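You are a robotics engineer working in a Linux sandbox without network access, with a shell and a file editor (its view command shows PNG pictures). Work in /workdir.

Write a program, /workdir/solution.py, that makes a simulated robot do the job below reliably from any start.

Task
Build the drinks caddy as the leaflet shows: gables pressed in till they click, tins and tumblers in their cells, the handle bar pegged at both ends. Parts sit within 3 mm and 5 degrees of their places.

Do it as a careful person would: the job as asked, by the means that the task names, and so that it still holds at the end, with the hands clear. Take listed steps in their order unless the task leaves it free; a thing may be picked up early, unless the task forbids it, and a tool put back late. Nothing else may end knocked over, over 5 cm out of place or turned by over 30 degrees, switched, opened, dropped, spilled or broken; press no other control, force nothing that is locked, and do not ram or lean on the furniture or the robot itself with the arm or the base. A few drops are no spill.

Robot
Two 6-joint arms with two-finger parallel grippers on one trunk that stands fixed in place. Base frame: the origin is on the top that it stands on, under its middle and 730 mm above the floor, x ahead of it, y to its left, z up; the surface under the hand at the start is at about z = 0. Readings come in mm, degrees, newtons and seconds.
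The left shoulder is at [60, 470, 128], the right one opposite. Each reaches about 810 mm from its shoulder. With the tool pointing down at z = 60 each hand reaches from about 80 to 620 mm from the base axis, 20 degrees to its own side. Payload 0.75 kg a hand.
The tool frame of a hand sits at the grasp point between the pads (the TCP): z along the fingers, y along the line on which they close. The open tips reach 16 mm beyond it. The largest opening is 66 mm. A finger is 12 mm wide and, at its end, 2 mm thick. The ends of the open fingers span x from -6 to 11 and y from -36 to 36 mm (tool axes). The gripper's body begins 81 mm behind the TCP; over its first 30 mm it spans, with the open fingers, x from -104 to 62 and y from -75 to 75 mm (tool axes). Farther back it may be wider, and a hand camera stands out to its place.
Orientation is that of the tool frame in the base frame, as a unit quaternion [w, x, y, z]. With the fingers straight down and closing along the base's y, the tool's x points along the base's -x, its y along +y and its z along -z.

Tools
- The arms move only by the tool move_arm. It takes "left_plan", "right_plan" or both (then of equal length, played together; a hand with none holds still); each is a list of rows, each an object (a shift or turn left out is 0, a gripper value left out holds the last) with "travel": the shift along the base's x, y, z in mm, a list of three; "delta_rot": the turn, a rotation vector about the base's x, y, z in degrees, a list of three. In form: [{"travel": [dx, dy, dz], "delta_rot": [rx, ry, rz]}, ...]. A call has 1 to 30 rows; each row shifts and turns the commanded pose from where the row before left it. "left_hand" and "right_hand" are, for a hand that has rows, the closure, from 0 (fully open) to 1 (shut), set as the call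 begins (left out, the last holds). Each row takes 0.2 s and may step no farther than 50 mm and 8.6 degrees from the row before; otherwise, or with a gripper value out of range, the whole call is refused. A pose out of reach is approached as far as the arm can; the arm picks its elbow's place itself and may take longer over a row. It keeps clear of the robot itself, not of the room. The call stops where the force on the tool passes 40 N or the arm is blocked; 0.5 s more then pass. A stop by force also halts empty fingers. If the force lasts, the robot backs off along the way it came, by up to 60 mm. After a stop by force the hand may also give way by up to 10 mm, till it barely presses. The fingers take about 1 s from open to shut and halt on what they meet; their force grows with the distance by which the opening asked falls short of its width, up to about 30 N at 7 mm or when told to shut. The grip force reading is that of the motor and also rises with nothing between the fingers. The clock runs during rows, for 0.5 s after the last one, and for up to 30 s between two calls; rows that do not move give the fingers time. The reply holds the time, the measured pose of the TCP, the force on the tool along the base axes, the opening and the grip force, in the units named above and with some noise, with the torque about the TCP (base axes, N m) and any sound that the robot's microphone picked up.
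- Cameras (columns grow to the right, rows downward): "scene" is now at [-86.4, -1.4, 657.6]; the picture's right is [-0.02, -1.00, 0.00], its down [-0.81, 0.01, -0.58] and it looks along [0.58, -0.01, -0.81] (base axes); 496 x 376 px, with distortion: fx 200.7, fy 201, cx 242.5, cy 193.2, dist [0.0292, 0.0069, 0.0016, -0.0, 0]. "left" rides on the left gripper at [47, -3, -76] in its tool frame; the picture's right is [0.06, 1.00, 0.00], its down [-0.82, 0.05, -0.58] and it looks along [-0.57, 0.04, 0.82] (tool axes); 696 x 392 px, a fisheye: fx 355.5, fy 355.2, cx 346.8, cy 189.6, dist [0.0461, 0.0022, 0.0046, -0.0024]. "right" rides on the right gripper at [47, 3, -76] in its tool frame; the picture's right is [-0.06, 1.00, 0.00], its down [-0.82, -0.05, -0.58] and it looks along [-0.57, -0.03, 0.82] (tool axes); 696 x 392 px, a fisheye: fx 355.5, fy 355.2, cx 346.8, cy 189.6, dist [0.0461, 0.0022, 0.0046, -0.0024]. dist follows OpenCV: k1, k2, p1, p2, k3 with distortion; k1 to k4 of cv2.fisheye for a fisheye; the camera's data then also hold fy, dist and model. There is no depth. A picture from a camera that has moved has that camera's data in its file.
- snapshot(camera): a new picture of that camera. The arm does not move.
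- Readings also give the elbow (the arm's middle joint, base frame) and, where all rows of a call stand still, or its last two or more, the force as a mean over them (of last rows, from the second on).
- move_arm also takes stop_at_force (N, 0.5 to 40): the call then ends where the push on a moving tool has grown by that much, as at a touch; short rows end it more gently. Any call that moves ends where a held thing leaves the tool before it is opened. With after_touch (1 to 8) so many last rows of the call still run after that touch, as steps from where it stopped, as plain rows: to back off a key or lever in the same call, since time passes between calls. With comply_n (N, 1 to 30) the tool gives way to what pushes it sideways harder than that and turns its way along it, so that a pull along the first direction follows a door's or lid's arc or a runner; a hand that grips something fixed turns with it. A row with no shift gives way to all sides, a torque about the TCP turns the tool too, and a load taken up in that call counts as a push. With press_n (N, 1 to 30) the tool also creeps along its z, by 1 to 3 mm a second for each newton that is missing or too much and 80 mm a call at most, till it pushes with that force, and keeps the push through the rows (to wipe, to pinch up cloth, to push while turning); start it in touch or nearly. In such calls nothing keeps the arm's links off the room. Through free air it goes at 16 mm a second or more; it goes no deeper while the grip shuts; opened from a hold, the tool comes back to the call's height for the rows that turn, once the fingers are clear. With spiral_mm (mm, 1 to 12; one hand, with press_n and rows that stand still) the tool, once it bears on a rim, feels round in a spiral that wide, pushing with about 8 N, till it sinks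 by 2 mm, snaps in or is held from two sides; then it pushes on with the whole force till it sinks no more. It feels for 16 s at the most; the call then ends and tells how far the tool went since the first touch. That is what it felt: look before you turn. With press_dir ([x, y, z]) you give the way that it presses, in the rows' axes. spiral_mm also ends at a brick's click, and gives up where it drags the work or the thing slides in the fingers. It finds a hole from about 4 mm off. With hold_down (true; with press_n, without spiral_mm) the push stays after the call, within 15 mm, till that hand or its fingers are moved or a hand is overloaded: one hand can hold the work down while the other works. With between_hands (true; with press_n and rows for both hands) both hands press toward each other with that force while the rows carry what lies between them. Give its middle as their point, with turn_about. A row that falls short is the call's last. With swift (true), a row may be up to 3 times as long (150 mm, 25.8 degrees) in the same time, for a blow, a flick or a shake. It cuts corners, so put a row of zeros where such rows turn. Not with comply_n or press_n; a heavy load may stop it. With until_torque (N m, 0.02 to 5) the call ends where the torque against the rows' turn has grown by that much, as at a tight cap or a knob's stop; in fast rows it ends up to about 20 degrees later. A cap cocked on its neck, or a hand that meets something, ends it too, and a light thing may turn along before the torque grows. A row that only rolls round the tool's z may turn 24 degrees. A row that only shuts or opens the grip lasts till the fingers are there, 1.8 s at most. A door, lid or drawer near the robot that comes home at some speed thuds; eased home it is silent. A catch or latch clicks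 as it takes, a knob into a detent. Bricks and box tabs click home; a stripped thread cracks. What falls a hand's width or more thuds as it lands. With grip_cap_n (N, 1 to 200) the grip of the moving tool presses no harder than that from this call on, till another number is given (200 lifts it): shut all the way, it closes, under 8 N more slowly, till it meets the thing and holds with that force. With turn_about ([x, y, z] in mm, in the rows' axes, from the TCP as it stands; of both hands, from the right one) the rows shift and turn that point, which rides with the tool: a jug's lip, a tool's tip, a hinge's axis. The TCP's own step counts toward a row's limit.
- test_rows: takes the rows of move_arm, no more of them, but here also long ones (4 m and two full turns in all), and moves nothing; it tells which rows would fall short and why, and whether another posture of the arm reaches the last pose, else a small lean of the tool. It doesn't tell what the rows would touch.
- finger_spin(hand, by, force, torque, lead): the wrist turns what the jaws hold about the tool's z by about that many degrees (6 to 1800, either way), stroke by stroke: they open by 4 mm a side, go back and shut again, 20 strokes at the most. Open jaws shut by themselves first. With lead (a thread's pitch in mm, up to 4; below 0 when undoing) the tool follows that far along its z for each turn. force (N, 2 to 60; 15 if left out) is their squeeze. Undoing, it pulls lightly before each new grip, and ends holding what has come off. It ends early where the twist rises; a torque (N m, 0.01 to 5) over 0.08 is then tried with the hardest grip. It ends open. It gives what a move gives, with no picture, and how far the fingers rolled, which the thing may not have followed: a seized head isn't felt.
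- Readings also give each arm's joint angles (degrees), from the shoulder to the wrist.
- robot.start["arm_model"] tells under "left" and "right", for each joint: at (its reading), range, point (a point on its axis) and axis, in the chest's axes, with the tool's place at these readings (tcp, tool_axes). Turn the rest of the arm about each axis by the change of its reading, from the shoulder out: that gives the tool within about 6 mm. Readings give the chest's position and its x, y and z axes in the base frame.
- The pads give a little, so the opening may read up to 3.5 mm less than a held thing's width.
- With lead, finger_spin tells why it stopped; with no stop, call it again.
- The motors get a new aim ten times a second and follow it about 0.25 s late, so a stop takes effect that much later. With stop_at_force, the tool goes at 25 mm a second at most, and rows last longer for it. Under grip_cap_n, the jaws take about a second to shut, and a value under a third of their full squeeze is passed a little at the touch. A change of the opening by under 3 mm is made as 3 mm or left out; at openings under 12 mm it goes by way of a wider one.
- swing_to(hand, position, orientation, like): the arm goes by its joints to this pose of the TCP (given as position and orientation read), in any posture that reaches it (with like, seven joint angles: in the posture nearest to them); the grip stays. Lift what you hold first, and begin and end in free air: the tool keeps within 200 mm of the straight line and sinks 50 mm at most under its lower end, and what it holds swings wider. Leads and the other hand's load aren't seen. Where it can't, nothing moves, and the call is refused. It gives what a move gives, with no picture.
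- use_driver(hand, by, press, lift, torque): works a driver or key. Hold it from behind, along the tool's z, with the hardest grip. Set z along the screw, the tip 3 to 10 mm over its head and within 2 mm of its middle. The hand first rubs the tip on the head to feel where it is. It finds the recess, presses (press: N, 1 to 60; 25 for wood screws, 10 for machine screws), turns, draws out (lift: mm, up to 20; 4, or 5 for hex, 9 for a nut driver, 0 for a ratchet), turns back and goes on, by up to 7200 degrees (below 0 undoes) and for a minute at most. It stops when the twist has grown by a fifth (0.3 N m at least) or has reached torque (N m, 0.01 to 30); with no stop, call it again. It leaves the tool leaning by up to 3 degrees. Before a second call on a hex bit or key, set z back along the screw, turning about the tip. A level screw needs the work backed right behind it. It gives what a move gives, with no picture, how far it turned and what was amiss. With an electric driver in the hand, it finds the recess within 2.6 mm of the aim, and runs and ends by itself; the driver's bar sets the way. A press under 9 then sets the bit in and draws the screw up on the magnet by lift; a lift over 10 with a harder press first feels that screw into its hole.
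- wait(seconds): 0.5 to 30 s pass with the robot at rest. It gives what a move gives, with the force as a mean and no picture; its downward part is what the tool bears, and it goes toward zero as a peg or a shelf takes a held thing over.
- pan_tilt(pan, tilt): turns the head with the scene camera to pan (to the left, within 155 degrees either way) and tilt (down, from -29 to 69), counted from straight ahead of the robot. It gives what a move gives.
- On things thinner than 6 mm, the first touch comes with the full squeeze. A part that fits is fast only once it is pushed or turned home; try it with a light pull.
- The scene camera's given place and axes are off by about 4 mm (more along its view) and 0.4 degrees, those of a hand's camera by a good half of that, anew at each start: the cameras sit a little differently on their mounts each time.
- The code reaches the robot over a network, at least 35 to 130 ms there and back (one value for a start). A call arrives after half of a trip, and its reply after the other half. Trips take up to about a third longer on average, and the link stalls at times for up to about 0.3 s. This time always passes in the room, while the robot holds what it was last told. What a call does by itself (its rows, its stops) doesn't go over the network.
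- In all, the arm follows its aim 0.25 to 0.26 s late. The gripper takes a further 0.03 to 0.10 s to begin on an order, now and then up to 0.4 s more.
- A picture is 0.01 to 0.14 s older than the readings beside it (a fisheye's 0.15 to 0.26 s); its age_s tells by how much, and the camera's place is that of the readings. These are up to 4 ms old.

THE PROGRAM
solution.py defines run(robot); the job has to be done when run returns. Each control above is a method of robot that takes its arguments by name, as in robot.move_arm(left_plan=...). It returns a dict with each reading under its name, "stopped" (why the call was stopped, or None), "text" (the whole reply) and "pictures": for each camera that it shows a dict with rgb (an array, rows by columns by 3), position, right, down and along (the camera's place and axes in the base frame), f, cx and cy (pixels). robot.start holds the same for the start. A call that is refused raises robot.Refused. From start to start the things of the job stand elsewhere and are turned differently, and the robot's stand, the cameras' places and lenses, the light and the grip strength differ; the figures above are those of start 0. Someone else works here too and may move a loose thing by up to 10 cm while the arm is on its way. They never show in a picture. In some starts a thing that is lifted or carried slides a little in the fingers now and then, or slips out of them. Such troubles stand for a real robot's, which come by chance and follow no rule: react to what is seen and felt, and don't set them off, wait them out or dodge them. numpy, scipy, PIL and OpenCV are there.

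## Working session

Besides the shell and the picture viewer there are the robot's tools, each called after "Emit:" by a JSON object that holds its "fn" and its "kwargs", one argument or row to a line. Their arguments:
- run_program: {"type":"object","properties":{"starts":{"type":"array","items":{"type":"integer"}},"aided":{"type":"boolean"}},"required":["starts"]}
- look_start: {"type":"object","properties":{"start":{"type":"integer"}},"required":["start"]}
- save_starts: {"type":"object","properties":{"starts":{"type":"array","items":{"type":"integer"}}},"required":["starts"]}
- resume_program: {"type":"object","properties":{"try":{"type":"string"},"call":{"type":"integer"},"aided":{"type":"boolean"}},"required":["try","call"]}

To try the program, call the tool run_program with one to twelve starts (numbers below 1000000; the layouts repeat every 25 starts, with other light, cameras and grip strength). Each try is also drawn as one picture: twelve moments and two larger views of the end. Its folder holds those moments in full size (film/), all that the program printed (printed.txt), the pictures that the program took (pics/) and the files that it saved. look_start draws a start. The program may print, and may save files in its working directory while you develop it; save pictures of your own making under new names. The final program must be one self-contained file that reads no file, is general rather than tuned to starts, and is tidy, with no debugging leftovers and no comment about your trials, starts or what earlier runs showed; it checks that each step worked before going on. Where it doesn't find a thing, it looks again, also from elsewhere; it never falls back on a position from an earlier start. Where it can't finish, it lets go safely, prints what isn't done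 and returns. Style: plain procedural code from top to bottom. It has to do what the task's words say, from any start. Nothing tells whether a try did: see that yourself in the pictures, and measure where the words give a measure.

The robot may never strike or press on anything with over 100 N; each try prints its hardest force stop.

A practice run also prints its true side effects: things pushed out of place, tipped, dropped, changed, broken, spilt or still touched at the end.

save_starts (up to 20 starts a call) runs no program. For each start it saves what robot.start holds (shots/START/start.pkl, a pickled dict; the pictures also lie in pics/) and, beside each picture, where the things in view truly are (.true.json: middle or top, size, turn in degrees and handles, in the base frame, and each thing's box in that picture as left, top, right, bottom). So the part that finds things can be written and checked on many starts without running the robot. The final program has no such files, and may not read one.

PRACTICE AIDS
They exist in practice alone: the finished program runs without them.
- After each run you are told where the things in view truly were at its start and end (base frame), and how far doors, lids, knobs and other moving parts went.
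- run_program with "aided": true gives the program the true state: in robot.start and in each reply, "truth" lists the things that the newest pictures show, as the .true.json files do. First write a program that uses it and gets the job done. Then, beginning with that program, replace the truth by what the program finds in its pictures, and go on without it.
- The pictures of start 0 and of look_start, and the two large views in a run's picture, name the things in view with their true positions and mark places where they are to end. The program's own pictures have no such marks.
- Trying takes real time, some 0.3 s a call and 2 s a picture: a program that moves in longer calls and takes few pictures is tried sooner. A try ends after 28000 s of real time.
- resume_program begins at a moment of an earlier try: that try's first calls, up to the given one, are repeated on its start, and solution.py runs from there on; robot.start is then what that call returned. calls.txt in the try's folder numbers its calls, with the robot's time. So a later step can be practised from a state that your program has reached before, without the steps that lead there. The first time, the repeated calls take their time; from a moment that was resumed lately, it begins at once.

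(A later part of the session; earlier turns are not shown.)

```bash
cd /workdir && cat src/g_planning.py
```

```text
# ---------------------------------------------------------------- choosing holds
#
# A grip is the tool's pose in a part's frame. Of each kind's sets of grips, the first is the one with
# which it is set in; the others serve to pick it up where it lies awkwardly, and to hand it over.

PAD = np.array([2.5, 0.0, 10.0])
TILTS = (0, 15, -15, 30, -30, 45, -45)
ALL_ROUND = range(-150, 181, 30)
ACROSS_Z = (rx(90), rx(90) @ rz(180))
ACROSS_X = (rx(90) @ rz(90), rx(90) @ rz(-90))


def grip_set(width, opening, spots, tilts, frames=(np.eye(3),)):
    """Grips that close along a frame's y and lean about it, with the middle of the pads on one of the spots."""
    choices = list(itertools.product(np.array(spots, float), tilts, frames))
    return Record(width=width, opening=opening,
                  grips=np.array([pose(spot, frame @ ry(tilt) @ DOWN) @ pose(-PAD) for spot, tilt, frame in choices]),
                  costs=np.array([0.3 * min(60, abs(tilt - tilts[0])) + 0.4 * norm(np.abs(spot) - np.abs(spots[0]))
                                  for spot, tilt, _ in choices]))


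def handling(way, gates, slack, hover, step, *sets, skew=0, retreat=45):
    """The way out of a kind's seat; how far out it passes narrow openings, and how far off it may be there;
    how far before the first it is measured; the turns that leave it the same; its sets of grips;
    the turn with which it is brought there; and how far the fingers draw back from it."""
    return Record(way=np.array(way, float), gates=gates, slack=slack, hover=hover, sets=sets, round=step < 180,
                  turns=np.array([pose(R=rz(angle)) for angle in range(0, 360, step)]), retreat=retreat,
                  arrival=pose((gates[0] + hover) * np.array(way), rz(skew)))


def face_spots(xs, zs):
    return [(side * x, 0, z) for z in zs for x in xs for side in ((1, -1) if x else (1,))]


def board_handling(gate, slack, hover, spots, edge_spots, skew=0):
    return handling(UP, [gate], slack, hover, 180, grip_set(6, 24, spots, TILTS),
                    grip_set(50, 64, [(x, -5, 25) for x in edge_spots], (0, 20, -20), ACROSS_Z),
                    grip_set(6, 24, face_spots((14, 50), (17, 33)), ALL_ROUND), skew=skew)


def can_handling(height):
    return handling(UP, [50], 2.5, 45, 15, grip_set(53, 66, face_spots([0], (height - 16, height - 9)), TILTS + (60, -60)),
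                    grip_set(50, 66, face_spots([0], (18, 44, 70)), ALL_ROUND))


HANDLING = {
    "divider": board_handling(11, 1.0, 20, face_spots((14, 30, 45), (22, 33)), (13, -13)),
    "gable": handling(UP, [11], 1.0, 20, 180, grip_set(6, 24, face_spots([0], [90]), TILTS),
                      grip_set(42, 60, [(0, -5, 128)], (0, 20, -20), ACROSS_X),
                      grip_set(6, 24, face_spots((0, 20), (20, 60, 100)) + face_spots([52], [25]), ALL_ROUND), retreat=75),
    "middle rail": board_handling(25, 1.5, 45, face_spots((0, 12, 52), [33]), (0, 55, -55), skew=33),
    "side rail": board_handling(25, 1.5, 45, face_spots((0, 12, 55), [33]), (0, 60, -60)),
    "orange tin": can_handling(88), "lemon tin": can_handling(88), "berry tin": can_handling(88),
    "tumbler": can_handling(84),
    "bar": handling([-1, 0, 0], [228, 30], 1.6, 20, 180, grip_set(16, 36, [(-115, 0, 3)], (-35, -25, -45)),
                    grip_set(16, 36, face_spots((0, 60), [2]), TILTS), grip_set(16, 36, [(0, -2, 0)], TILTS, ACROSS_Z)),
    "peg": handling(UP, [26], 0.9, 20, 15, grip_set(16, 28, face_spots([0], (17, 20, 13)), TILTS + (60, -60, 90, -90)),
                    grip_set(52, 64, [(0, -2, 0), (0, -3.5, 0), (2.5, -2, 0), (-2.5, -2, 0)], TILTS[:5], ACROSS_Z),
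                    grip_set(6, 16, face_spots([0], [-13]), ALL_ROUND)),
}
SEATS = {
    "divider": [pose([x, 0, 0], rz(90)) for x in (-33, 33)],
    "gable": [pose([x, 0, 0], rz(90)) for x in (-99, 99)],
    "middle rail": [pose()],
    "side rail": [pose([0, y, 0]) for y in (-66, 66)],
    "orange tin": [pose([-66, 33, 0])], "lemon tin": [pose([0, 33, 0])], "berry tin": [pose([66, 33, 0])],
    "tumbler": [pose([x, -33, 0]) for x in (-66, 0, 66)],
    "bar": [pose([0, 0, HOLE_HEIGHT])],
    "peg": [pose([x, 0, HOLE_HEIGHT + 8]) for x in (-HOLE_SPOT, HOLE_SPOT)],
}
CANS = ("orange tin", "lemon tin", "berry tin", "tumbler")
LEAST_ROOM, DEEPEST_GRAZE = 1.0, 1.5
HANDOVER_COST = 40.0
PALM_CORNERS = np.array([[0, -77, -70], [0, 77, -70], [64, 0, -80], [-106, 0, -82], [-106, 0, -138], [0, 0, -200], [0, 0, 0]])


def pick_poses(part, grips):
    """For each grip and turn: the tool's poses before the grasp, at it, and after the lift."""
    T = part.T @ HANDLING[part.kind].turns @ grips[:, None]
    return np.stack([T @ pose(-50 * UP), T, pose(45 * UP) @ T], 2)


def place_poses(kind, seat, grips):
    """For each grip and turn: the tool's poses from before the entry to the seat, and after letting go."""
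    rules = HANDLING[kind]
    shorts = np.linspace(rules.gates[0] + rules.hover, 0, 2 + rules.gates[0] // 70)
    poses = [seat @ rules.turns @ T @ grips[:, None] for T in [rules.arrival] + [pose(short * rules.way) for short in shorts]]
    return np.stack(poses + [poses[-1] @ pose(-rules.retreat * UP)], 2)


def reach_costs(job, arm, poses):
    """The postures for rows of poses, and for each row a cost that grows near the joints' limits.

    It is infinite where the arm cannot get there, or would plainly meet the room or the head's post."""
    paths = postures(arm, poses)
    spare = spare_of(paths).min(-1)
    swing, raised = np.radians(paths[..., 0]), np.radians(paths[..., 1])
    bend = SHOULDER[arm.hand][:2] + ELBOW[2] * np.sin(raised)[..., None] * np.stack([np.cos(swing), np.sin(swing)], -1)
    palm = poses[..., None, :3, 3] + PALM_CORNERS @ np.swapaxes(poses[..., :3, :3], -1, -2)
    free = (bend @ WALL_WAYS.T < job.walls - BEND_RADIUS - 4).all(-1)
    free &= (((palm[..., 0] > 60) | (np.abs(palm[..., 1]) > 60)) & (above_ground(job, palm) > 5)).all(-1)
    smooth = np.abs(np.diff(paths, axis=-2)).max((-1, -2), initial=0) < 45
    return paths, np.where((spare > 3) & smooth & free.all(-1), 150 / np.maximum(spare - 1, 1), np.inf)


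def best_row(job, arm, poses, points, bodies, more=0):
    """The cost and the number of the row of poses that is easiest to reach and leaves most room."""
    paths, costs = reach_costs(job, arm, poses)
    costs, best = costs + more, (np.inf, 0)
    for row in np.argsort(costs):
        if costs[row] >= best[0]:
            break
        room = clearance(job, arm, paths[row], points, bodies, 10)
        if room > -DEEPEST_GRAZE:
            best = min(best, (costs[row] + 60 / max(room, LEAST_ROOM) - 6 + 30 * max(0, LEAST_ROOM - room), row))
    return best


def fits_round(part, grip, opening):
    return depth_in(part.shape, apply(grip, hand_points(opening))).min() > LEAST_ROOM


def pick_choice(job, arm, part, hold, number, ignored=()):
    """How an arm would pick a part up with one of a set's grips, and at what cost."""
    grip, cost, row = hold.grips[number], np.inf, 0
    if fits_round(part, grip, hold.opening):
        cost, row = best_row(job, arm, pick_poses(part, grip[None])[0], hand_points(hold.opening),
                             fixed_obstacles(job, [part, *ignored]))
    cost += 25 * sum(plan.part is part and plan.arm is arm and (plan.grip == grip).all() for plan in job.failed_picks)
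    return Record(cost=cost + hold.costs[number], part=part, arm=arm, hold=hold, grip=grip, turn=HANDLING[part.kind].turns[row])


def place_choice(job, arm, part, seat, grip):
    """What it costs to set a part in with a grip, and how it is best turned in its seat."""
    rules, seat, bodies = HANDLING[part.kind], job.floor.T @ seat, fixed_obstacles(job, [part])
    poses, hole = place_poses(part.kind, seat, grip[None])[0], seat[:3, 3] + UP
    to_camera = unit((poses[:, -2] @ arm.camera)[:, :3, 3] - hole)
    blind = part.kind == "peg" and (cast(bodies, hole, to_camera)[0] < 80) | (to_camera[:, 2] > 0.91)
    cost, row = best_row(job, arm, poses, hand_points(rules.sets[0].width + 4), bodies, 15 * blind)
    return Record(cost=cost, turn=rules.turns[row])


def cheapest(bounds, evaluate):
    """The cheapest of some choices, from lower bounds of their costs and a function for the whole; None if none will do."""
    best = Record(cost=np.inf)
    for bound, *choice in sorted(bounds, key=lambda item: item[0]):
        if bound >= best.cost:
            break
        best = min(best, evaluate(*choice), key=lambda found: found.cost)
    return best if best.cost < np.inf else None


def with_cost(choice, more):
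    return Record(**dict(vars(choice), cost=choice.cost + more))


def plan_direct(job, part, seat):
    """The best way for one arm to pick a part up and set it into a seat."""
    hold = HANDLING[part.kind].sets[0]
    picks, places = pick_poses(part, hold.grips), place_poses(part.kind, job.floor.T @ seat, hold.grips)

    def evaluate(arm, number):
        pick = pick_choice(job, arm, part, hold, number)
        return with_cost(pick, place_choice(job, arm, part, seat, pick.grip).cost if pick.cost < np.inf else 0)

    return cheapest([(cost, arm, number) for arm in job.arms.values() for number, cost in enumerate(
        hold.costs + reach_costs(job, arm, picks)[1].min(1) + reach_costs(job, arm, places)[1].min(1))], evaluate)


def placing_costs(job, arm, part, seat):
    """For each set of grips: what it costs an arm to set a part into a seat with each of them."""
    first, *others = HANDLING[part.kind].sets
    return [np.array([place_choice(job, arm, part, seat, grip).cost for grip in first.grips])] + [
        hold.costs + np.inf for hold in others]


def room_beside(giver, points, grips):
    """How far points on a hand that takes a part over with some grips stay from the hand that holds it and lets go."""
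    bodies = gripper_bodies(giver.grip, giver.hold.width)
    bodies += [body for back in (0, 15, 30) for body in gripper_bodies(giver.grip @ pose(-back * UP), giver.hold.width + 6)[:2]]
    points = (points @ np.swapaxes(grips[..., :3, :3], -1, -2) + grips[..., None, :3, 3]).reshape(-1, 3)
    depths = np.min([depth_in(body.shape, apply(inverse(body.T), points)) for body in bodies], axis=0)
    return depths.reshape(grips.shape[:-2] + (-1,)).min(-1)


@functools.cache
def offering_poses(hand):
    """Random poses of the tool, well above the table, that an arm reaches with ease."""
    random = np.random.default_rng(4)
    T = np.tile(np.eye(4), (40000, 1, 1))
    T[:, :3, :3] = Rotation.from_quat(random.normal(size=(len(T), 4))).as_matrix()
    T[:, :3, 3] = random.uniform([200, -200, 130], [500, 260, 330], (len(T), 3))
    return T[(spare_of(solve_joints(hand, T)) > 8) & (T[:, 2, 2] < 0.3)]


def plan_meeting(job, part, giver, taker):
    """The pose of a part at which two arms are at ease and clear of all things while it changes hands, and its cost."""
    T = offering_poses(giver.arm.hand) @ inverse(giver.grip)
    T = T[spare_of(postures(taker.arm, T @ taker.turn @ taker.grip)) > 5]
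    (giving, costs), (taking, more) = (reach_costs(job, arm, np.stack([T @ grip, T @ grip @ pose(-back * UP)], 1))
                                       for arm, grip, back in ((giver.arm, giver.grip, 90), (taker.arm, taker.turn @ taker.grip, 50)))
    over_caddy = (np.abs((inverse(job.floor.T) @ T)[:, :2, 3]) < [140, 105]).all(1)
    costs = costs + more + 0.05 * T[:, 2, 3] + 8 * over_caddy + 0.02 * np.abs(giving[:, 0] - giver.arm.q).max(1) - 20
    bodies, held = fixed_obstacles(job, [part]), hand_points(giver.hold.width, part, giver.grip)

    def evaluate(row):
        room = clearance(job, giver.arm, giving[row], held, bodies, 24)
        if room > 8:
            links = arm_bodies(giver.arm, giving[row, 0])[3:]
            room = min(room, clearance(job, taker.arm, taking[row], hand_points(FULL_OPENING), bodies + links, 24))
        return Record(cost=costs[row] + 480 / min(room, 24) - 20 if room > 8 else np.inf, T=T[row])

    rows = np.argsort(costs)
    return cheapest([(costs[row], row) for row in np.r_[rows[:30], rows[30:400:4]]], evaluate)


def takeovers(job, part, giver):
    """The holds with which the other arm may be able to take a part over, with the least that they cost."""
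    rules, arm = HANDLING[part.kind], job.arms[OTHER[giver.arm.hand]]
    turns = rules.turns[::1 + rules.round]
    for family, hold in enumerate(rules.sets):
        grips = turns @ hold.grips[:, None]
        costs = giver.cost + HANDOVER_COST + hold.costs[:, None] + 8 * (1 + grips[..., :3, 2] @ giver.grip[:3, 2])
        for number, row in np.argwhere(room_beside(giver, hand_points(hold.opening)[::11], grips) > 2.5):
            yield Record(cost=costs[number, row], arm=arm, hold=hold, family=family, number=number,
                         grip=hold.grips[number], turn=turns[row], giver=giver)


def check_takeover(job, part, taker):
    """A hold that is taken over, with its whole cost and the meeting for it."""
    grip, points = taker.turn @ taker.grip, hand_points(taker.hold.opening)
    points = np.vstack([points, points - 20 * UP, points - 40 * UP, hand_points(taker.hold.width)])
    room = min(12, room_beside(taker.giver, points, grip)) if fits_round(part, grip, taker.hold.opening) else 0
    taker.meeting = plan_meeting(job, part, taker.giver, taker) if room > 2.5 else None
    return with_cost(taker, 60 / room - 5 + taker.meeting.cost if taker.meeting else np.inf)


def first_holds(job, part):
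    """The holds with which a part may be picked up, with the least that they cost."""
    for arm, (family, hold) in itertools.product(job.arms.values(), enumerate(HANDLING[part.kind].sets)):
        for number, cost in enumerate(hold.costs + reach_costs(job, arm, pick_poses(part, hold.grips))[1].min(1)):
            yield Record(cost=cost, arm=arm, hold=hold, family=family, number=number, giver=None)


def plan_holds(job, part, seat, present=None):
    """A cheap chain of holds that leads a part to a seat, from where it lies or from the present hold; None if there is none.

    Each hold waits with a guess at the whole cost, and is checked only when it is the most promising."""
    placing = {hand: placing_costs(job, arm, part, seat) for hand, arm in job.arms.items()}
    best = {hand: (HANDLING[part.kind].sets[0].costs + placing[hand][0]).min() for hand in HANDS}
    passing = {hand: min(1.4 * HANDOVER_COST + best[OTHER[hand]], 2.8 * HANDOVER_COST + best[hand]) for hand in HANDS}
    queue, reached, order, checks = [], set(), itertools.count(), 0

    def push(stage, step, more):
        if step.cost + more < np.inf:
            heapq.heappush(queue, (step.cost + more, next(order), stage, step))

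    def push_guesses(steps):
        for step in steps:
            step.place = placing[step.arm.hand][step.family][step.number]
            push("guessed", step, 12 + min(step.place, passing[step.arm.hand]))

    if present:
        push("checked", present, 0)
    else:
        push_guesses(first_holds(job, part))
    while queue and checks < 600:
        _, _, stage, step = heapq.heappop(queue)
        key = step.arm.hand, step.family, step.number
        if stage == "placed":
            chain = [with_cost(step, step.place)]
            while chain[0].giver:
                chain.insert(0, chain[0].giver)
            return chain
        if key in reached:
            continue
        if stage == "guessed":
            checks += 1
            vars(step).update(vars(check_takeover(job, part, step) if step.giver else
                                   pick_choice(job, step.arm, part, step.hold, step.number)))
            push("checked", step, min(step.place, passing[step.arm.hand]))
        else:
            reached.add(key)
            push("placed", step, step.place)
            push_guesses(takeovers(job, part, step))
    return None


def plan_transfer(job, part, seat):
    """The best arm, grip and turn for picking up a part that is to go into a seat; None if there is none."""
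    plan = plan_direct(job, part, seat)
    if plan is None or plan.cost > HANDOVER_COST + 30:
        chain = plan_holds(job, part, seat)
        plan = with_cost(chain[0], chain[-1].cost - chain[0].cost) if chain else plan
    if plan:
        plan.seat = seat
    return plan


# ---------------------------------------------------------------- choosing where the caddy stands

OUTLINE = SHAPES["floor"].marks[SHAPES["floor"].marks[:, 2] < -11.9][::3]
FINE = 4.0


def flat_poses(spots):
    """Poses of the caddy from rows of x, y and heading."""
    T = np.tile(pose(12 * UP), spots.shape[:-1] + (1, 1))
    T[..., :2, 3] = spots[..., :2]
    T[..., :3, :3] = Rotation.from_rotvec(spots.reshape(-1, 3)[:, 2:] * UP, degrees=True).as_matrix().reshape(T[..., :3, :3].shape)
    return T


def free_table(job, but):
    """For each spot of the table: how far it is to the nearest thing, but for some."""
    taken = cv2.resize(np.uint8(job.heights > 0), None, fx=CELL / FINE, fy=CELL / FINE, interpolation=cv2.INTER_NEAREST)
    outlines = [apply(body.T, body.shape.corners) for body in fixed_obstacles(job, but)]
    for corners in outlines + [round_piece((100, 0)) + shoulder for shoulder in SHOULDER.values()]:
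        cv2.fillConvexPoly(taken, cv2.convexHull(np.int32(((corners[:, :2] - CORNER) / FINE).round()[:, ::-1])), 1)
    spots = np.moveaxis(np.indices(taken.shape), 0, -1) * FINE + CORNER
    taken |= (spots[..., 0] < 0) | (spots @ WALL_WAYS.T > job.walls).any(-1)
    return np.float32(ndimage.distance_transform_edt(1 - taken) * FINE)


def room_on_table(free, spots):
    T = flat_poses(spots)
    points = T[..., None, :2, 3] + OUTLINE[:, :2] @ np.swapaxes(T[..., :2, :2], -1, -2)
    return sample(free, (points.reshape(-1, len(OUTLINE), 2) - CORNER)[..., ::-1] / FINE).min(1).reshape(spots.shape[:-1])


def stand_picks(job, part):
    """For each arm: the cost of picking a part up with each of its first grips, once the parts before it are gone."""
    kinds, hold = list(SEATS), HANDLING[part.kind].sets[0]
    gone = [body for body in job.bodies if body.kind in kinds[:kinds.index(part.kind) + 1] or body is job.floor]
    return [np.array([pick_choice(job, arm, part, hold, number, gone).cost for number in range(len(hold.grips))])
            for arm in job.arms.values()]


def stand_places(job, kind, seat, stands):
    """For each arm, pose of the caddy and first grip: roughly what it costs to set a part into a seat."""
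    rules, kinds = HANDLING[kind], list(SEATS)
    rows = place_poses(kind, seat, rules.sets[0].grips)[:, ::1 + 2 * rules.round]
    built = [new_body(other, T) for other in kinds[:kinds.index(kind) + 1] for T in SEATS[other] if norm(gap(T, seat)[:3]) > 1]
    points = hand_points(rules.sets[0].width + 4)
    costs = np.full((2, len(stands), len(rows)), np.inf)
    for number, row in itertools.product(range(len(rows)), range(rows.shape[1])):
        balls = np.vstack([apply(T, points) for T in rows[number, row]])
        if room_for(NOWHERE, balls, np.zeros(len(balls)), built, 2 * LEAST_ROOM) > LEAST_ROOM:
            for arm, arm_costs in zip(job.arms.values(), costs):
                found = reach_costs(job, arm, stands[:, None] @ rows[number, row, :-1])[1]
                arm_costs[:, number] = np.minimum(arm_costs[:, number], found)
    return costs


def parts_of(job, *kinds):
    return [body for body in job.bodies if body.kind in kinds]


def open_seats(job, kind):
    return [seat for seat in job.seats[kind]
            if not any(body.done and body.kind == kind and norm(gap(body.seat, seat)[:3]) < 20 for body in job.bodies)]


def next_kind(job):
    return next((kind for kind in SEATS if open_seats(job, kind)), None)


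def loose_parts(job, kind):
    return [body for body in placed_bodies(job) if body.kind == kind and not body.done]


def work_costs(job, kind, stands):
    """For each pose of the caddy: how hard it would be to put in the loose parts of a kind."""
    parts, seats, hold = loose_parts(job, kind), open_seats(job, kind), HANDLING[kind].sets[0]
    if not seats:
        return np.zeros(len(stands))
    places = [stand_places(job, kind, seat, stands) for seat in seats]
    costs = np.array([[np.minimum(HANDOVER_COST + 25 + (place + hold.costs).min((0, 2)), 250) for place in places]] * len(seats))
    for i, part in enumerate(parts):
        picks = np.array(stand_picks(job, part))
        costs[i] = np.minimum(costs[i], [(place + picks[:, None]).min((0, 2)) for place in places])
    return np.min([sum(costs[i, j] ** 2 for i, j in enumerate(order)) for order in itertools.permutations(range(len(seats)))], axis=0)


def next_transfer(job, kind):
    """The plan for the part of a kind that is best put in next; None if there is none."""
    parts, seats = loose_parts(job, kind), open_seats(job, kind)
    for part in parts:
        if (seat := entered_seat(job, part)) is not None and (plan := plan_transfer(job, part, seat)):
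            return plan
    plans = [[plan_transfer(job, part, seat) for seat in seats] for part in parts]
    orders = [[plans[i][j] for i, j in enumerate(order)] for order in itertools.permutations(range(len(seats)), len(parts))]
    best = min(orders, key=lambda order: sum(plan.cost if plan else 200 for plan in order), default=[])
    if kind == "peg" and len(seats) > 1:
        outer = np.sign(parts_of(job, "bar")[0].seat[0, 3])
        best = [plan for row in ([best] + plans) for plan in row if plan and plan.seat[0, 3] * outer >= 0][:1]
    return min(filter(None, best), key=lambda plan: plan.cost, default=None)


def spot_of(T):
    return np.r_[T[:2, 3], heading(T[:3, 0])]


def drag_route(free, start, goal, spots):
    """The places on the roomiest way, with one bend, along which the caddy can slide to a goal; None if there is none."""
    bends = np.vstack([(start + goal) / 2, spots[np.random.default_rng(3).permutation(len(spots))[:300]]])
    bends[:, 2] = bends[0, 2] + wrap(bends[:, 2] - bends[0, 2], 180)
    shares = np.linspace(0, 1, 9)[1:, None]
    ways = np.concatenate([start + (bends[:, None] - start) * shares, bends[:, None] + (goal - bends[:, None]) * shares], 1)
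    room = room_on_table(free, ways).min(1)
    length = (np.linalg.norm((bends - start) * [1, 1, 2], axis=1) + np.linalg.norm((goal - bends) * [1, 1, 2], axis=1))
    best = np.argmax(np.minimum(room, 20) - length / 25 - 100 * (room < min(10, room_on_table(free, start[None])[0] - 1)))
    return ways[best] if room[best] >= min(10, room_on_table(free, start[None])[0] - 1) else None


def better_stands(job):
    """Ways to slide the caddy to where the rest of the job is clearly easier, best first."""
    free, here = free_table(job, group_of(job, job.floor)), spot_of(job.floor.T)
    spots = np.array(list(itertools.product(range(190, 360, 20), range(-60, 260, 20), range(-90, 90, 10))), float)
    spots = np.vstack([here, spots[room_on_table(free, spots) > 16]])
    spots[:, 2] = here[2] + wrap(spots[:, 2] - here[2], 180)
    halves = (0,) if any(body.done and body.kind in CANS for body in job.bodies) else (0, 180)
    costs = np.min([sum(work_costs(job, kind, flat_poses(spots + [0, 0, half])) for kind in CANS) for half in halves], axis=0)
    costs += sum(work_costs(job, kind, flat_poses(spots)) for kind in SEATS if kind not in CANS)
    costs[1:] += 500 * len(group_of(job, job.floor)[1:]) + 3 * np.linalg.norm((spots[1:] - here) * [1, 1, 2], axis=1)
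    for number in np.argsort(costs)[:40]:
        if number == 0:
            return
        way = drag_route(free, here, spots[number], spots)
        if way is not None:
            yield way


def drag_rows(job, arm, way, hold):
    """Joint angles, a row apart, that slide the caddy along a way, with the tool at that pose in the caddy's frame."""
    stops = [job.floor.T] + [shifted(T, (job.floor.T[2, 3] - T[2, 3] - 2) * UP) for T in flat_poses(way[[7, 15]])]
    return [q for A, B in zip(stops, stops[1:]) for q in line(arm, A @ hold, B @ hold, 8)]


def plan_sweep(job, peg):
    """An arm, and its poses in the rack's frame, to push a peg out of the trough beside the pegs' block.

    None if the peg does not lie in there, or cannot be pushed out."""
    rack, rows, more = job.racks[1], [], []
    if rack.T is None or peg.T is None:
        return None
    corners, free = apply(inverse(rack.T) @ peg.T, peg.shape.corners), free_table(job, [rack, peg])
    if (np.abs(corners.mean(0) - [0, 23, 16]) > [95, 16, 10]).any():
        return None
    for way, tilt, flip in itertools.product((1, -1), (0, 15, -15, 30, -30), (0, 180)):
        stops = np.linspace((way * corners[:, 0]).min() - 22, 92, 5)
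        row = [pose([way * x, 23, 22], rx(8) @ ry(tilt) @ rz(flip) @ DOWN) @ pose(-PAD) for x in stops]
        rows.append([pose(50 * UP) @ row[0], *row, pose(50 * UP) @ row[-1]])
        landing = apply(rack.T, [[way * x, 23, 0] for x in (110, 135, 160)])[:, :2]
        room = sample(free, (landing - CORNER)[:, ::-1] / FINE).min()
        more.append(0.3 * abs(tilt) - 0.1 * stops[0] + 2 * max(0, 60 - room) if room > 15 else np.inf)

    def evaluate(arm):
        cost, row = best_row(job, arm, rack.T @ np.array(rows), hand_points(0), fixed_obstacles(job, [peg]), np.array(more))
        return Record(cost=cost, arm=arm, poses=rows[row])

    return cheapest([(-np.inf, arm) for arm in job.arms.values()], evaluate)


def plan_drag(job):
    """A way to a better place for the caddy, and a grip on one of its boards that leads it there; None if there is none."""
    group, picks = group_of(job, job.floor), None
    bodies, points = fixed_obstacles(job, group + [arm.holds for arm in job.arms.values()]), hand_points(6)
    for way in better_stands(job):
        picks = picks or sorted((pick_choice(job, arm, board, HANDLING[board.kind].sets[0], number)
                                 for board in group if board.kind in ("divider", "gable")
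                                 for arm in job.arms.values() if not arm.holds
                                 for number in range(len(HANDLING[board.kind].sets[0].grips))),
                                key=lambda pick: pick.cost + 0.4 * norm((pick.part.seat @ pick.turn @ pick.grip)[:3, 3]))
        for pick in [pick for pick in picks if pick.cost < 2 * HANDOVER_COST][:40]:
            with contextlib.suppress(NoWay):
                path = drag_rows(job, pick.arm, way, pick.part.seat @ pick.turn @ pick.grip)
                if spare_of(np.array(path)).min() > 4 and clearance(job, pick.arm, path[::2], points, bodies) > 5:
                    return Record(**vars(pick), way=way)
    return None
```

```bash
cd /workdir && cat src/d_motion.py | sed -n 150,377p; cat dev/hook.py | head -120
```

```text
def line(arm, A, B, pace):
    """Joint angles, a row apart, on the straight way from A to B."""
    step = gap(A, B)
    size = max(norm(step[:3]) / pace, norm(step[3:]) / min(7.5, pace / 3), 0.1)
    path = [joints_for(arm, moved(A, step * share)) for share in eased(size)]
    if any(q is None for q in path):
        raise NoWay(f"a pose is out of the {arm.hand} arm's reach")
    return path


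def sweep(hand, a, b, pace):
    """Joint angles, a row apart, on the even way from one posture to another."""
    spots = np.array([forward(hand, a + (b - a) * share)[:3, 3] for share in np.linspace(0, 1, 5)])
    length = np.linalg.norm(np.diff(spots, axis=0), axis=1).sum()
    turned = max(np.abs(b - a).max(), norm(gap(forward(hand, a), forward(hand, b))[3:]))
    return [a + (b - a) * share for share in eased(max(length / pace, turned / 7.5, 0.1))]


def follow(job, arm, path, still=1, free=True, **options):
    """Leads the arm through joint angles. With free, it touches nothing and the lag is learnt."""
    commands, before, start = [], arm.q, arm.q
    for q in path:
        arm.side = (arm.side + (q - before) / (0.03 + 0.1 * FRICTION)).clip(-1, 1)
        commands.append(command_for(arm, q, arm.side))
        before = q
    reading = send(job, arm, commands, still, **options)
    if free and still and not reading["stopped"]:
        learn_lag(arm, (arm.q - start) * arm.side > 0.1, 7 * np.abs(arm.q - start).max())
    return reading


def go(job, arm, target, pace=30, **options):
    return follow(job, arm, line(arm, tool(arm), target, pace), **options)


def bear_on(job, arm, q, force):
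    """Pushes on what the tool touches in a posture, leading each joint by as much as it gives under that force."""
    give = COMPLIANCE * (np.degrees(jacobian(arm.hand, q)[:3]).T @ force / 1000)
    start, end = solve_joints(arm.hand, np.array([arm.command, command_for(arm, q + give, arm.side)]))
    return send(job, arm, [forward(arm.hand, start + (end - start) * share) for share in np.linspace(0.15, 1, 7)], still=3)


def back_off(job, arm, distance):
    """Draws the tool back along its fingers, or as far as the arm can."""
    for share in (1, 0.8, 0.6, 0.4):
        target = tool(arm) @ pose(-share * distance * UP)
        if joints_for(arm, target, 1) is not None:
            return go(job, arm, target, 10, free=False, still=2)


def closure(arm, width):
    return {arm.hand + "_hand": min(1.0, max(0.0, 1 - width / FULL_OPENING))}


def set_opening(job, arm, width, **options):
    return send(job, arm, [], 1, **closure(arm, width), **options)


# ---------------------------------------------------------------- keeping clear

POST = make_shape("dark", [round_piece((60, 0), (60, 30), sides=8), box(-130, 40, -40, 40, 30, 560),
                           box(-200, 20, -110, 110, 540, 780)], 0)
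PALM_POINTS = np.vstack([PALM.marks[PALM.marks[:, 2] > -150],
                         [(x, y + x / 4, -68) for x in (-20, -7, 7, 20) for y in range(-64, 65, 13)],
                         [(x + y / 4, y, -82) for x in range(-100, -35, 9) for y in (-12, 0, 12)]])
LINK_SPOTS = np.linspace(0, 1, 7)[:, None]
BEND_RADIUS = 62.0
WALL_WAYS = np.array([[1, 0], [0, 1], [0, -1]])
CELL, CORNER = 10.0, np.array([-250.0, -900.0])
NOWHERE = Record(heights=np.full((1, 1), -1e3), walls=np.full(3, 1e4))


@functools.cache
def finger_points():
    """Points all over the skin of a finger."""
    points = []
    for z in (16.5, 12, 6, -1, -8, -15, -22, -30, -39, -49, -59, -70):
        x0, x1, y0, y1 = (np.interp(z, FINGER_SECTIONS[:, 4], column) for column in FINGER_SECTIONS.T[:4])
        points += [(x, y, z) for x in np.linspace(x0, x1, int((x1 - x0) / 9) + 2) for y in (y0, y1)]
        points += [(x, (y0 + y1) / 2, z) for x in (x0, x1) if y1 - y0 > 9]
    return np.array(points)


def hand_points(opening, held=None, grip=None):
    """Points on a hand, and on what it holds, in the tool's frame."""
    points = [(finger_points() + [0, opening / 2, 0]) * [1, side, 1] for side in (-1, 1)] + [PALM_POINTS]
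    if held:
        points.append(apply(inverse(grip), held.shape.marks[::3]))
    return np.vstack(points)


def placed_bodies(job):
    return [body for body in job.bodies if body.T is not None]


def fixed_obstacles(job, but):
    return [body for body in placed_bodies(job) if not among(body, but)] + [new_body("post", np.eye(4), POST)]


def obstacles(job, arm):
    return fixed_obstacles(job, [arm.holds]) + arm_bodies(job.arms[OTHER[arm.hand]])


def above_ground(job, points):
    """How high points lie above the table and the strange things on it."""
    cells = ((points[..., :2] - CORNER) / CELL).round().astype(int).clip(0, np.array(job.heights.shape) - 1)
    return points[..., 2] - job.heights[cells[..., 0], cells[..., 1]]


def room_for(job, points, radii, bodies, enough):
    """The least distance, up to enough, from some balls to the table, walls, strange things and those bodies."""
    to_walls = (job.walls - points[:, :2] @ WALL_WAYS.T).min(1)
    room = min(enough, (np.minimum(above_ground(job, points), to_walls) - radii).min())
    for body in bodies:
        corners = apply(body.T, body.shape.corners)
        slack = (radii + enough)[:, None]
        near = np.flatnonzero(((points > corners.min(0) - slack) & (points < corners.max(0) + slack)).all(1))
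        if len(near):
            wary = 12 if body.shape.colour == "dark" else 0
            depth = depth_in(body.shape, apply(inverse(body.T), points[near]))
            room = min(room, (depth - radii[near]).min() - wary)
    return room


def clearance(job, arm, path, points, bodies, enough=30.0, margins=0.0):
    """The least room, beyond any margins, that an arm has on a path, with those points in its tool's frame."""
    balls = []
    for q in path:
        T, joints, _ = chain(arm.hand, q + arm.offsets)
        bend = joints[0] + rz(q[0]) @ ry(q[1]) @ (ELBOW[2] * UP)
        balls.append(np.vstack([apply(T, points), joints[2] + LINK_SPOTS * (joints[3] - joints[2]), apply(T, [0, 0, -160]), bend]))
    balls = apply(arm.base, balls)
    radii = np.r_[np.zeros(len(points)), np.full(len(LINK_SPOTS) + 1, 42.0), BEND_RADIUS] + np.broadcast_to(margins, len(path))[:, None]
    gripper = balls[:, :len(points)] - SHOULDER[arm.hand]
    own_base = np.maximum(np.hypot(gripper[..., 0], gripper[..., 1]) - 80, gripper[..., 2] - 50) - radii[:, :len(points)]
    return min(own_base.min(), room_for(job, balls.reshape(-1, 3), radii.ravel(), bodies, enough))


def raised(arm, q, level):
    """The posture with the tool lifted to a level, and drawn in if it has to be."""
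    T = tool(arm, q)
    inward = unit((SHOULDER[arm.hand] - T[:3, 3]) * [1, 1, 0])
    for pull in range(0, 200, 25):
        lifted = joints_for(arm, shifted(T, max(0, level - T[2, 3]) * UP + pull * inward), 3)
        if lifted is not None and np.abs(lifted - q).max() < 90:
            return lifted
    return q


def plain_detours(arm, start, goal):
    """Lists of postures by way of which an arm may get to a goal: up and across, or first back along the fingers."""
    lowest = tool(arm, goal)[2, 3] if arm.holds else 0
    levels = [lowest] + [level for level in (150, 190, 230, 270, 310, 360) if level > lowest]
    for level in levels:
        yield [raised(arm, start, level), raised(arm, goal, level)]
    for back, level in itertools.product((60, 120), levels[::2]):
        if (q := joints_for(arm, tool(arm, start) @ pose(-back * UP), 3)) is not None:
            yield [q, raised(arm, q, level), raised(arm, goal, level)]


def winding_detours(start, goal, is_free):
    """A list of postures found by growing a random tree from either end, if the two meet."""
    def nearest(tree, q):
        return min(tree, key=lambda way: norm((way[-1] - q) * [1, 1, 1, 0.4, 0.5, 0.3]))

    random, trees = np.random.default_rng(2), ([[start]], [[goal]])
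    for number in range(500):
        own, other = trees[number % 2], trees[1 - number % 2]
        aim = (own[random.integers(len(own))][-1] + random.normal(size=6) * random.choice([6, 15, 30]) * [1, 1, 1, 1.5, 1.5, 1.5])
        way = nearest(own, aim) + [aim.clip(JOINT_LOW + 5, JOINT_HIGH - 5)]
        if is_free(*way[-2:]):
            own.append(way)
            rest = nearest(other, way[-1])
            if is_free(way[-1], rest[-1]):
                stops, kept = (way + rest[::-1])[::1 - 2 * (number % 2)], [0]
                while kept[-1] < len(stops) - 1:
                    later = range(len(stops) - 1, kept[-1] + 1, -1)
                    kept.append(next((i for i in later if is_free(stops[kept[-1]], stops[i])), kept[-1] + 1))
                yield [stops[i] for i in kept]
                return


def rows_through(arm, stops, pace):
    """Joint angles, a row apart, through some postures. The first and the last stretch are straight."""
    path = stops[:1]
    for number, (a, b) in enumerate(zip(stops, stops[1:])):
        if np.abs(b - a).max() > 0.01:
            straight = number in (0, len(stops) - 2) and min(spare_of(a), spare_of(b)) > 1
            path += line(arm, tool(arm, a), tool(arm, b), pace) if straight else sweep(arm.hand, a, b, pace)
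    return path


def route(job, arm, goal, winding):
    """Joint angles, a row apart, on a free way to a posture; only with winding may it be other than a plain one."""
    start, bodies, points = arm.q, obstacles(job, arm), hand_points(arm.opening, arm.holds, arm.grip)
    at_ends = [min(job.margin, clearance(job, arm, [q], points, bodies)) for q in (start, goal)]
    ends = [forward(arm.hand, q)[:3, 3] for q in (start, goal)]

    def has_room(path, wanted):
        spots = np.array([forward(arm.hand, q)[:3, 3] for q in path])
        needs = [room - 1 + 0.3 * np.maximum(0, np.linalg.norm(spots - end, axis=1) - 70) for room, end in zip(at_ends, ends)]
        return spots[:, 2].max() < 480 and clearance(job, arm, path, points, bodies, 1, np.minimum(wanted, np.minimum(*needs))) >= 0

    for wanted in (job.margin, job.margin / (3 if winding else 1.5)) if at_ends[1] > -13 else ():
        more = winding_detours(start, goal, lambda a, b: has_room([b], wanted) and has_room(sweep(arm.hand, a, b, 18), wanted))
        for detour in itertools.chain(plain_detours(arm, start, goal), more if winding else ()):
            with contextlib.suppress(NoWay):
                if has_room(rows_through(arm, [start, *detour, goal], 18), wanted):
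                    return rows_through(arm, [start, *detour, goal], 34 if arm.holds else 44)
    raise NoWay(f"the {arm.hand} arm finds no free way")


def travel(job, arm, target, winding=False, **options):
    """Takes the tool to a pose by a free way."""
    goal = joints_for(arm, target)
    if goal is None:
        raise NoWay(f"a pose is out of the {arm.hand} arm's reach")
    if follow(job, arm, route(job, arm, goal, winding), 2, **options)["stopped"]:
        raise Trouble(f"the {arm.hand} arm was stopped on its way")


def park(job, arm):
    """Takes an arm out of the way, and out of the head camera's view of the work."""
    side = np.sign(SHOULDER[arm.hand][1])
    home = pose([290, side * 420, 330], rz(-side * 10) @ ry(-15) @ DOWN)
    if norm(gap(tool(arm), home)[:3]) > 30:
        with contextlib.suppress(NoWay):
            travel(job, arm, home, winding=True)
import sys; sys.path.insert(0,'/workdir/dev')
import dbg,time,traceback,pickle
cv2.setNumThreads(1)
DBG=Record(n=0,job=None,t=0)
def P(*a):
    with open('log.txt','a') as f: print('[%d %.0f]'%(DBG.job.robot.n,DBG.t),*a,file=f)
def show(view,res,scale=2,gain=1.15):
    im=cv2.resize((view.rgb*gain).clip(0,255).astype(np.uint8),None,fx=scale,fy=scale,interpolation=cv2.INTER_CUBIC)
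    for m in res.marks:
        if m.view is view:
            for u,h in zip(project(view,m.points),m.hits):
                cv2.circle(im,tuple(int(c) for c in np.round(((u+.5)*scale-.5)*16)),14,(0,255,255) if h else (255,0,255),-1,cv2.LINE_AA,4)
    return im[::-1,::-1].copy() if view.fisheye else im
def logged(f):
    def g(views,bodies,scene,freedoms,*a,**k):
        DBG.depth+=1
        try: r=f(views,bodies,scene,freedoms,*a,**k)
        finally: DBG.depth-=1
        fr=sys._getframe(1); who=fr.f_code.co_name
        if who=='refine': who=fr.f_back.f_code.co_name
        if DBG.depth or who in('find_standing','find_in_views'): return r
        DBG.n+=1; os.makedirs('fits',exist_ok=True)
        for i,v in enumerate(views): cv2.imwrite('fits/%03d_%d_%s.jpg'%(DBG.n,i,who),show(v,r)[...,::-1],[cv2.IMWRITE_JPEG_QUALITY,80])
        for i,v in enumerate(views):
            u=project(v,apply(bodies[-1].T,bodies[-1].shape.marks).mean(0)); np.save('fits/%03d_%d_%s.npy'%(DBG.n,i,who),2*(np.array(v.rgb.shape[1::-1])-u if v.fisheye else u))
        P('fit',DBG.n,who,' '.join('%s:%d'%(b.kind[:2],100*support(r,b)) for b in (bodies if len(bodies)<4 else [b for b in bodies if not getattr(b,'done',0) and b.kind!='floor']))+' all:%d'%(100*support(r,*bodies)),'err %.1f'%np.abs(r.errors).max(),'firm %.2f'%getattr(r,'firmness',0))
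        return r
    return g
DBG.depth=0; fit=logged(fit); fit_widely=logged(fit_widely)
_fiv=find_in_views
def find_in_views(job,part,views,spot):
    r=_fiv(job,part,views,spot); P('patch',spot.round(),part.kind,r and (part.T[:3,3].round(),part.T[:3,2].round(2)))
    if r: T=part.T; refine(job,part,views,0.5); part.T=T
    else:
        DBG.n+=1
        for i,v in enumerate(views): cv2.imwrite('fits/%03d_%d_miss.jpg'%(DBG.n,i),show(v,Record(marks=[]))[...,::-1])
    return r
_put=put_in
def put_in(job,kind):
    P('====',kind)
    try: _put(job,kind)
    except Trouble as t:
        P('TROUBLE',kind,t,[f.name for f in traceback.extract_tb(t.__traceback__)][2:6]); checkpoint(job); raise
    P('after',spot_of(job.floor.T).round()); checkpoint(job)
_ho=hand_over
def hand_over(job,over):
    P('handover from',over.giver.arm.hand,'to set',over.family,over.number,'cost %.0f meeting %.0f'%(over.cost,over.meeting.cost),over.meeting.T[:3,3].round()); return _ho(job,over)
_mc=move_caddy
def move_caddy(job):
    a=spot_of(job.floor.T).round(); _mc(job); P('move_caddy',a,spot_of(job.floor.T).round())
_fr=feel_round
def feel_round(job,arm):
    P('SPIRAL'); _fr(job,arm)
_nt=next_transfer
def next_transfer(job,kind):
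    t=time.process_time(); p=_nt(job,kind); P('plan',p and (p.arm.hand,round(p.cost)),'%.1fs'%(time.process_time()-t)); return p
_take=take_reading
def take_reading(job,r):
    DBG.t=r['t']
    if r['stopped']: P('STOP',r['stopped'][:150])
    for k in r:
        if not (k.startswith(("left","right","chest","head pan")) or "joints allow" in k or k.startswith("stop") or k in ('t','stopped','text','pictures','truth')): P('KEY',k,r[k])
    for l in r['text'].split('\n'):
        if 'click' in l or 'thud' in l: P('TEXT',l[:200])
    return _take(job,r)
_look=look
def look(job,camera):
    v=_look(job,camera)
    job.robot.note(T=v.T,screens=[(b.kind,b.T) for b in v.screens],qs={h:a.q+a.offsets for h,a in job.arms.items()},bases={h:a.base for h,a in job.arms.items()},op={h:a.opening for h,a in job.arms.items()},gain=np.median(job.gains[camera][-9:],axis=0),bodies=[(b.kind,b.T) for b in job.bodies],who=sys._getframe(1).f_code.co_name)
    return v
_new_job=new_job
def new_job(robot):
    DBG.job=_new_job(dbg.Log(robot)); return DBG.job
def checkpoint(job):
    robot=job.robot; job.robot=None
    shapes={id(s):k for k,s in SHAPES.items()}
    for b in job.bodies: b.shape=None
    keep={h:a.hold for h,a in job.arms.items()}
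    for a in job.arms.values(): a.hold=[h is a.hold for h in HANDLING[a.holds.kind].sets].index(True) if a.holds else None
    fp=job.failed_picks; job.failed_picks=[]; pl=getattr(job,'plan',None); job.plan=pl and Record(part=pl.part,seat=pl.seat)
    pickle.dump(job,open('cp_%d.pkl'%(robot.n+DBG.off),'wb')); job.robot=robot; job.failed_picks=fp; job.plan=pl
    for h,a in job.arms.items(): a.hold=keep[h]
    for b in job.bodies: b.shape=SHAPES[b.kind]
    P('checkpoint',robot.n+DBG.off)
DBG.off=0
def start_job(robot):
    if robot.start['t']>0:
        f=open('/workdir/dev/resume.txt').read().strip(); DBG.off=int(f.split('cp_')[1][:-4])
        log=dbg.Log(robot); job=DBG.job=pickle.load(open(f,'rb')); job.robot=log; job.seats['peg']=SEATS['peg']; upgrade(job)
        for b in job.bodies: b.shape=SHAPES[b.kind]
        for a in job.arms.values(): a.hold=HANDLING[a.holds.kind].sets[a.hold] if a.holds else None
        return job
    job=new_job(robot); prepare(job); P('walls',job.walls,[(b.kind[:6],None if b.T is None else b.T[:3,3].round()) for b in job.bodies if b.base is None])
    for h,a in job.arms.items(): P(h,a.offsets,gap(np.eye(4),a.mount),a.lag)
    checkpoint(job)
    return job
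def rel(job,part,seat):
    T=inverse(goal(job,part,seat))@part.T; return np.r_[T[:3,3],turn_vector(T[:3,:3])].round(1)
_advance=advance
def advance(job,arm,seat,short,pace,free=False):
    r=_advance(job,arm,seat,short,pace,free); P('  at',short,rel(job,arm.holds,seat),arm.force); DBG.seat=seat; return r
_bear=bear_on
def bear_on(job,arm,q,force):
    r=_bear(job,arm,q,force); P('  bear',force,rel(job,arm.holds,DBG.seat),arm.force); return r
_mh=measure_hold
def measure_hold(job,arm,doubt):
    g=arm.grip; f=job.floor.T; r=_mh(job,arm,doubt); P('  held moved',gap(g,arm.grip).round(1),'floor',gap(f,job.floor.T).round(1)[:3],true_state(job,arm.holds)); return r
_grasp=grasp
def grasp(job,arm,part,hold,grip):
    P('grasp',part.kind,arm.hand,hold.width,(part.T[:3,3]).round(1),'lean %.0f'%lean(part.T),'tool',(part.T@grip)[:3,2]); g=_grasp(job,arm,part,hold,grip); P('  got',gap(grip,g).round(1),arm.opening); return g
def true_state(job,part):
    th=job.robot.last.get('truth')
    if not th: return ''
    if isinstance(th,dict): th=th.get('things') or sum(th.values(),[])
    c=apply(part.T,(part.shape.low+part.shape.high)/2); t=min(th,key=lambda t:norm(c-t['centre']))
    return 'TRUE %s %s tilt %s believed %s'%(t['name'],t['centre'],t['tilt'],c.round(1))
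_cs=check_seats
def check_seats(job,parts,views):
    try: _cs(job,parts,views)
    finally:
```

```bash
cd /workdir && sed -n 120,200p dev/hook.py; grep -n "def carry" -A6 src/d_motion.py; cat tl; ./tl 043_start140 "TROUBLE side" 32 34 | cut -c1-170
```

```text
    finally:
        if parts and job.floor.T is not None: P('seats',[(b.kind[:3],b.T is not None and (b.T-goal(job,b,b.seat))[:3,3].round(1).tolist()) for b in parts])

def upgrade(job):
    for k,v in dict(stand=job.floor.T,clicked=False,empty_spots=[]).items(): vars(job).setdefault(k,v)
    for b in job.bodies: vars(b).setdefault('came_from',None)

_fm=find_missing
def find_missing(job,kind):
    try: _fm(job,kind)
    except Trouble as t: P('TROUBLE',kind,t,'find'); raise
_sb=slide_bar
def slide_bar(job,arm,seat,short,distance):
    b=parts_of(job,'bar')[0]; x=b.seat[0,3]; _sb(job,arm,seat,short,distance); P('  slide bar %.1f -> %.1f'%(x,b.seat[0,3]),arm.force)
_mb=measure_bar
def measure_bar(job,views):
    b=parts_of(job,'bar')[0]; x=b.seat[0,3]; _mb(job,views); P('  bar %.1f -> %.1f'%(x,b.seat[0,3]))
_so=sweep_out
def sweep_out(job,peg,plan):
    P('SWEEP',plan.arm.hand,round(plan.cost),plan.poses[1][:3,3].round(),plan.poses[-2][:3,3].round()); _so(job,peg,plan)
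50:def carry(arm):
51-    if arm.holds:
52-        arm.holds.T = tool(arm) @ inverse(arm.grip)
53-
54-
55-def take_reading(job, reading):
56-    for arm in job.arms.values():
#!/bin/bash
# tl RUN pattern before lines [nth]
f=$(ls -d /workdir/runs/$1*|head -1)/log.txt
n=$(grep -n "$2" $f | sed -n "${5:-1}p" | cut -d: -f1)
tail -n +$((n-${3:-10})) $f | sed -e 's/  */ /g' -e 's/\.\([] ]\)/\1/g' -e 's/\[ /[/g' -e 's/array//g' -e "s/'//g" | grep -v -E "checkpoint|^ " | cut -c1-150 | head -${4:-30}
[282 563] at 33 [1.4 -0.8 34.8 0.1 -0.4 -0.1] [0.9 1.9 3.5]
[284 563] fit 73 measure_hold si:75 all:83 err 1.6 firm 0.53
[284 563] held moved [0.1 0.1 0.9 -0.1 0.4 -0.1] floor [0.2 0.3 -0.3] 
[285 565] at 29.5 [0.8 -0 29.7 0 -0.1 -0.1] [-5.5 -12.5 -2.4]
[286 566] at 27 [0.1 -0.3 27.1 -0 0.1 0.1] [2.1 3 4.5]
[287 568] at 19 [-0.3 -0.2 21.3 -0 0.1 0.1] [0 -0.7 3.9]
[288 570] at -1.5 [0.1 -0.2 8.9 0.1 -0.3 0.2] [0.2 -1.4 17.5]
[290 570] fit 74 measure_hold si:76 all:85 err 1.8 firm 0.62
[290 570] held moved [0.2 0 -0.4 -0.1 2.6 -0.1] floor [0.5 0.7 0.1] 
[291 573] at 5 [-0.5 0.1 9 0 -0.4 0.1] [-6.2 -13.4 1.8]
[292 574] at -1.5 [-0.4 -0.1 8.2 0.1 -0.6 0.1] [-1.2 0.1 17 ]
[293 577] bear [-0 -0 -5] [-0.3 -0.1 7.6 0.2 -0.8 -0 ] [-2.9 -5.2 7.3]
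[294 580] bear [-0 -0 -10] [0.1 -0.1 7 0.3 -1.1 -0 ] [4.6 8.6 18.9]
[295 582] bear [0 0 0] [0.1 -0 6.6 0.5 -1.1 0.1] [1.8 3.8 4.8]
[297 582] fit 75 measure_hold si:70 all:83 err 1.2 firm 0.51
[297 582] held moved [0.6 -0 -0.2 -0.1 1.6 0 ] floor [0.2 0.3 -0.1] 
[298 584] at 5 [-0.6 -0.1 6.8 0.1 -0.1 -0 ] [-5.8 -14.4 0.6]
[299 586] at -1.5 [-0.4 -0.3 6.2 -0.1 -0.5 0 ] [2.8 2.7 17.4]
[300 589] bear [-0 -0 -5] [-0.3 -0.4 5.5 0 -0.9 0 ] [5.6 9.5 15 ]
[301 591] bear [-0 -0 -10] [0 -0.2 4.9 -0 -0.9 0 ] [-1.5 -4.7 11.6]
[302 594] bear [0 0 0] [0.1 -0.1 4.5 0 -0.9 0 ] [-0.3 1.1 4.2]
[304 594] fit 76 measure_hold si:77 all:83 err 1.2 firm 0.75
[304 594] held moved [0.1 0 -0.7 0.1 1.3 -0 ] floor [0.4 0 -0 ] 
[305 596] at 5 [-0.6 0.2 5.1 0.1 -0.4 -0 ] [-6 -11.6 -2.9]
[306 598] at -1.5 [0 0 4.9 0.2 -0.5 0 ] [-4 -7.2 8.3]
[307 600] bear [-0 -0 -5] [0.3 0.1 4.5 0.4 -0.6 0 ] [-1.2 0.7 9 ]
[308 603] bear [-0 -0 -10] [0.4 0.1 3.5 0.4 -0.6 0 ] [-0.6 -0.4 12.4]
[309 606] bear [0 0 0] [0.4 0.1 3.2 0.4 -0.5 0 ] [-2.9 -6.4 2.3]
[311 606] fit 77 measure_hold si:59 all:81 err 1.2 firm 0.47
[311 606] held moved [0.2 -0 -0.1 0.1 1.1 0.1] floor [0.1 0.8 0.2] 
[312 608] at 5 [-0.7 -0.3 3 0.2 -0.3 0 ] [-3.6 -9 -1.2]
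[313 611] at 70 [-1.5 -0.5 63.1 -0.2 0.6 -0.1] [-0.4 -3.8 -9.2]
[313 611] TROUBLE side rail the side rail does not go home [set_in, bring_home]
[313 611] ==== side rail
```

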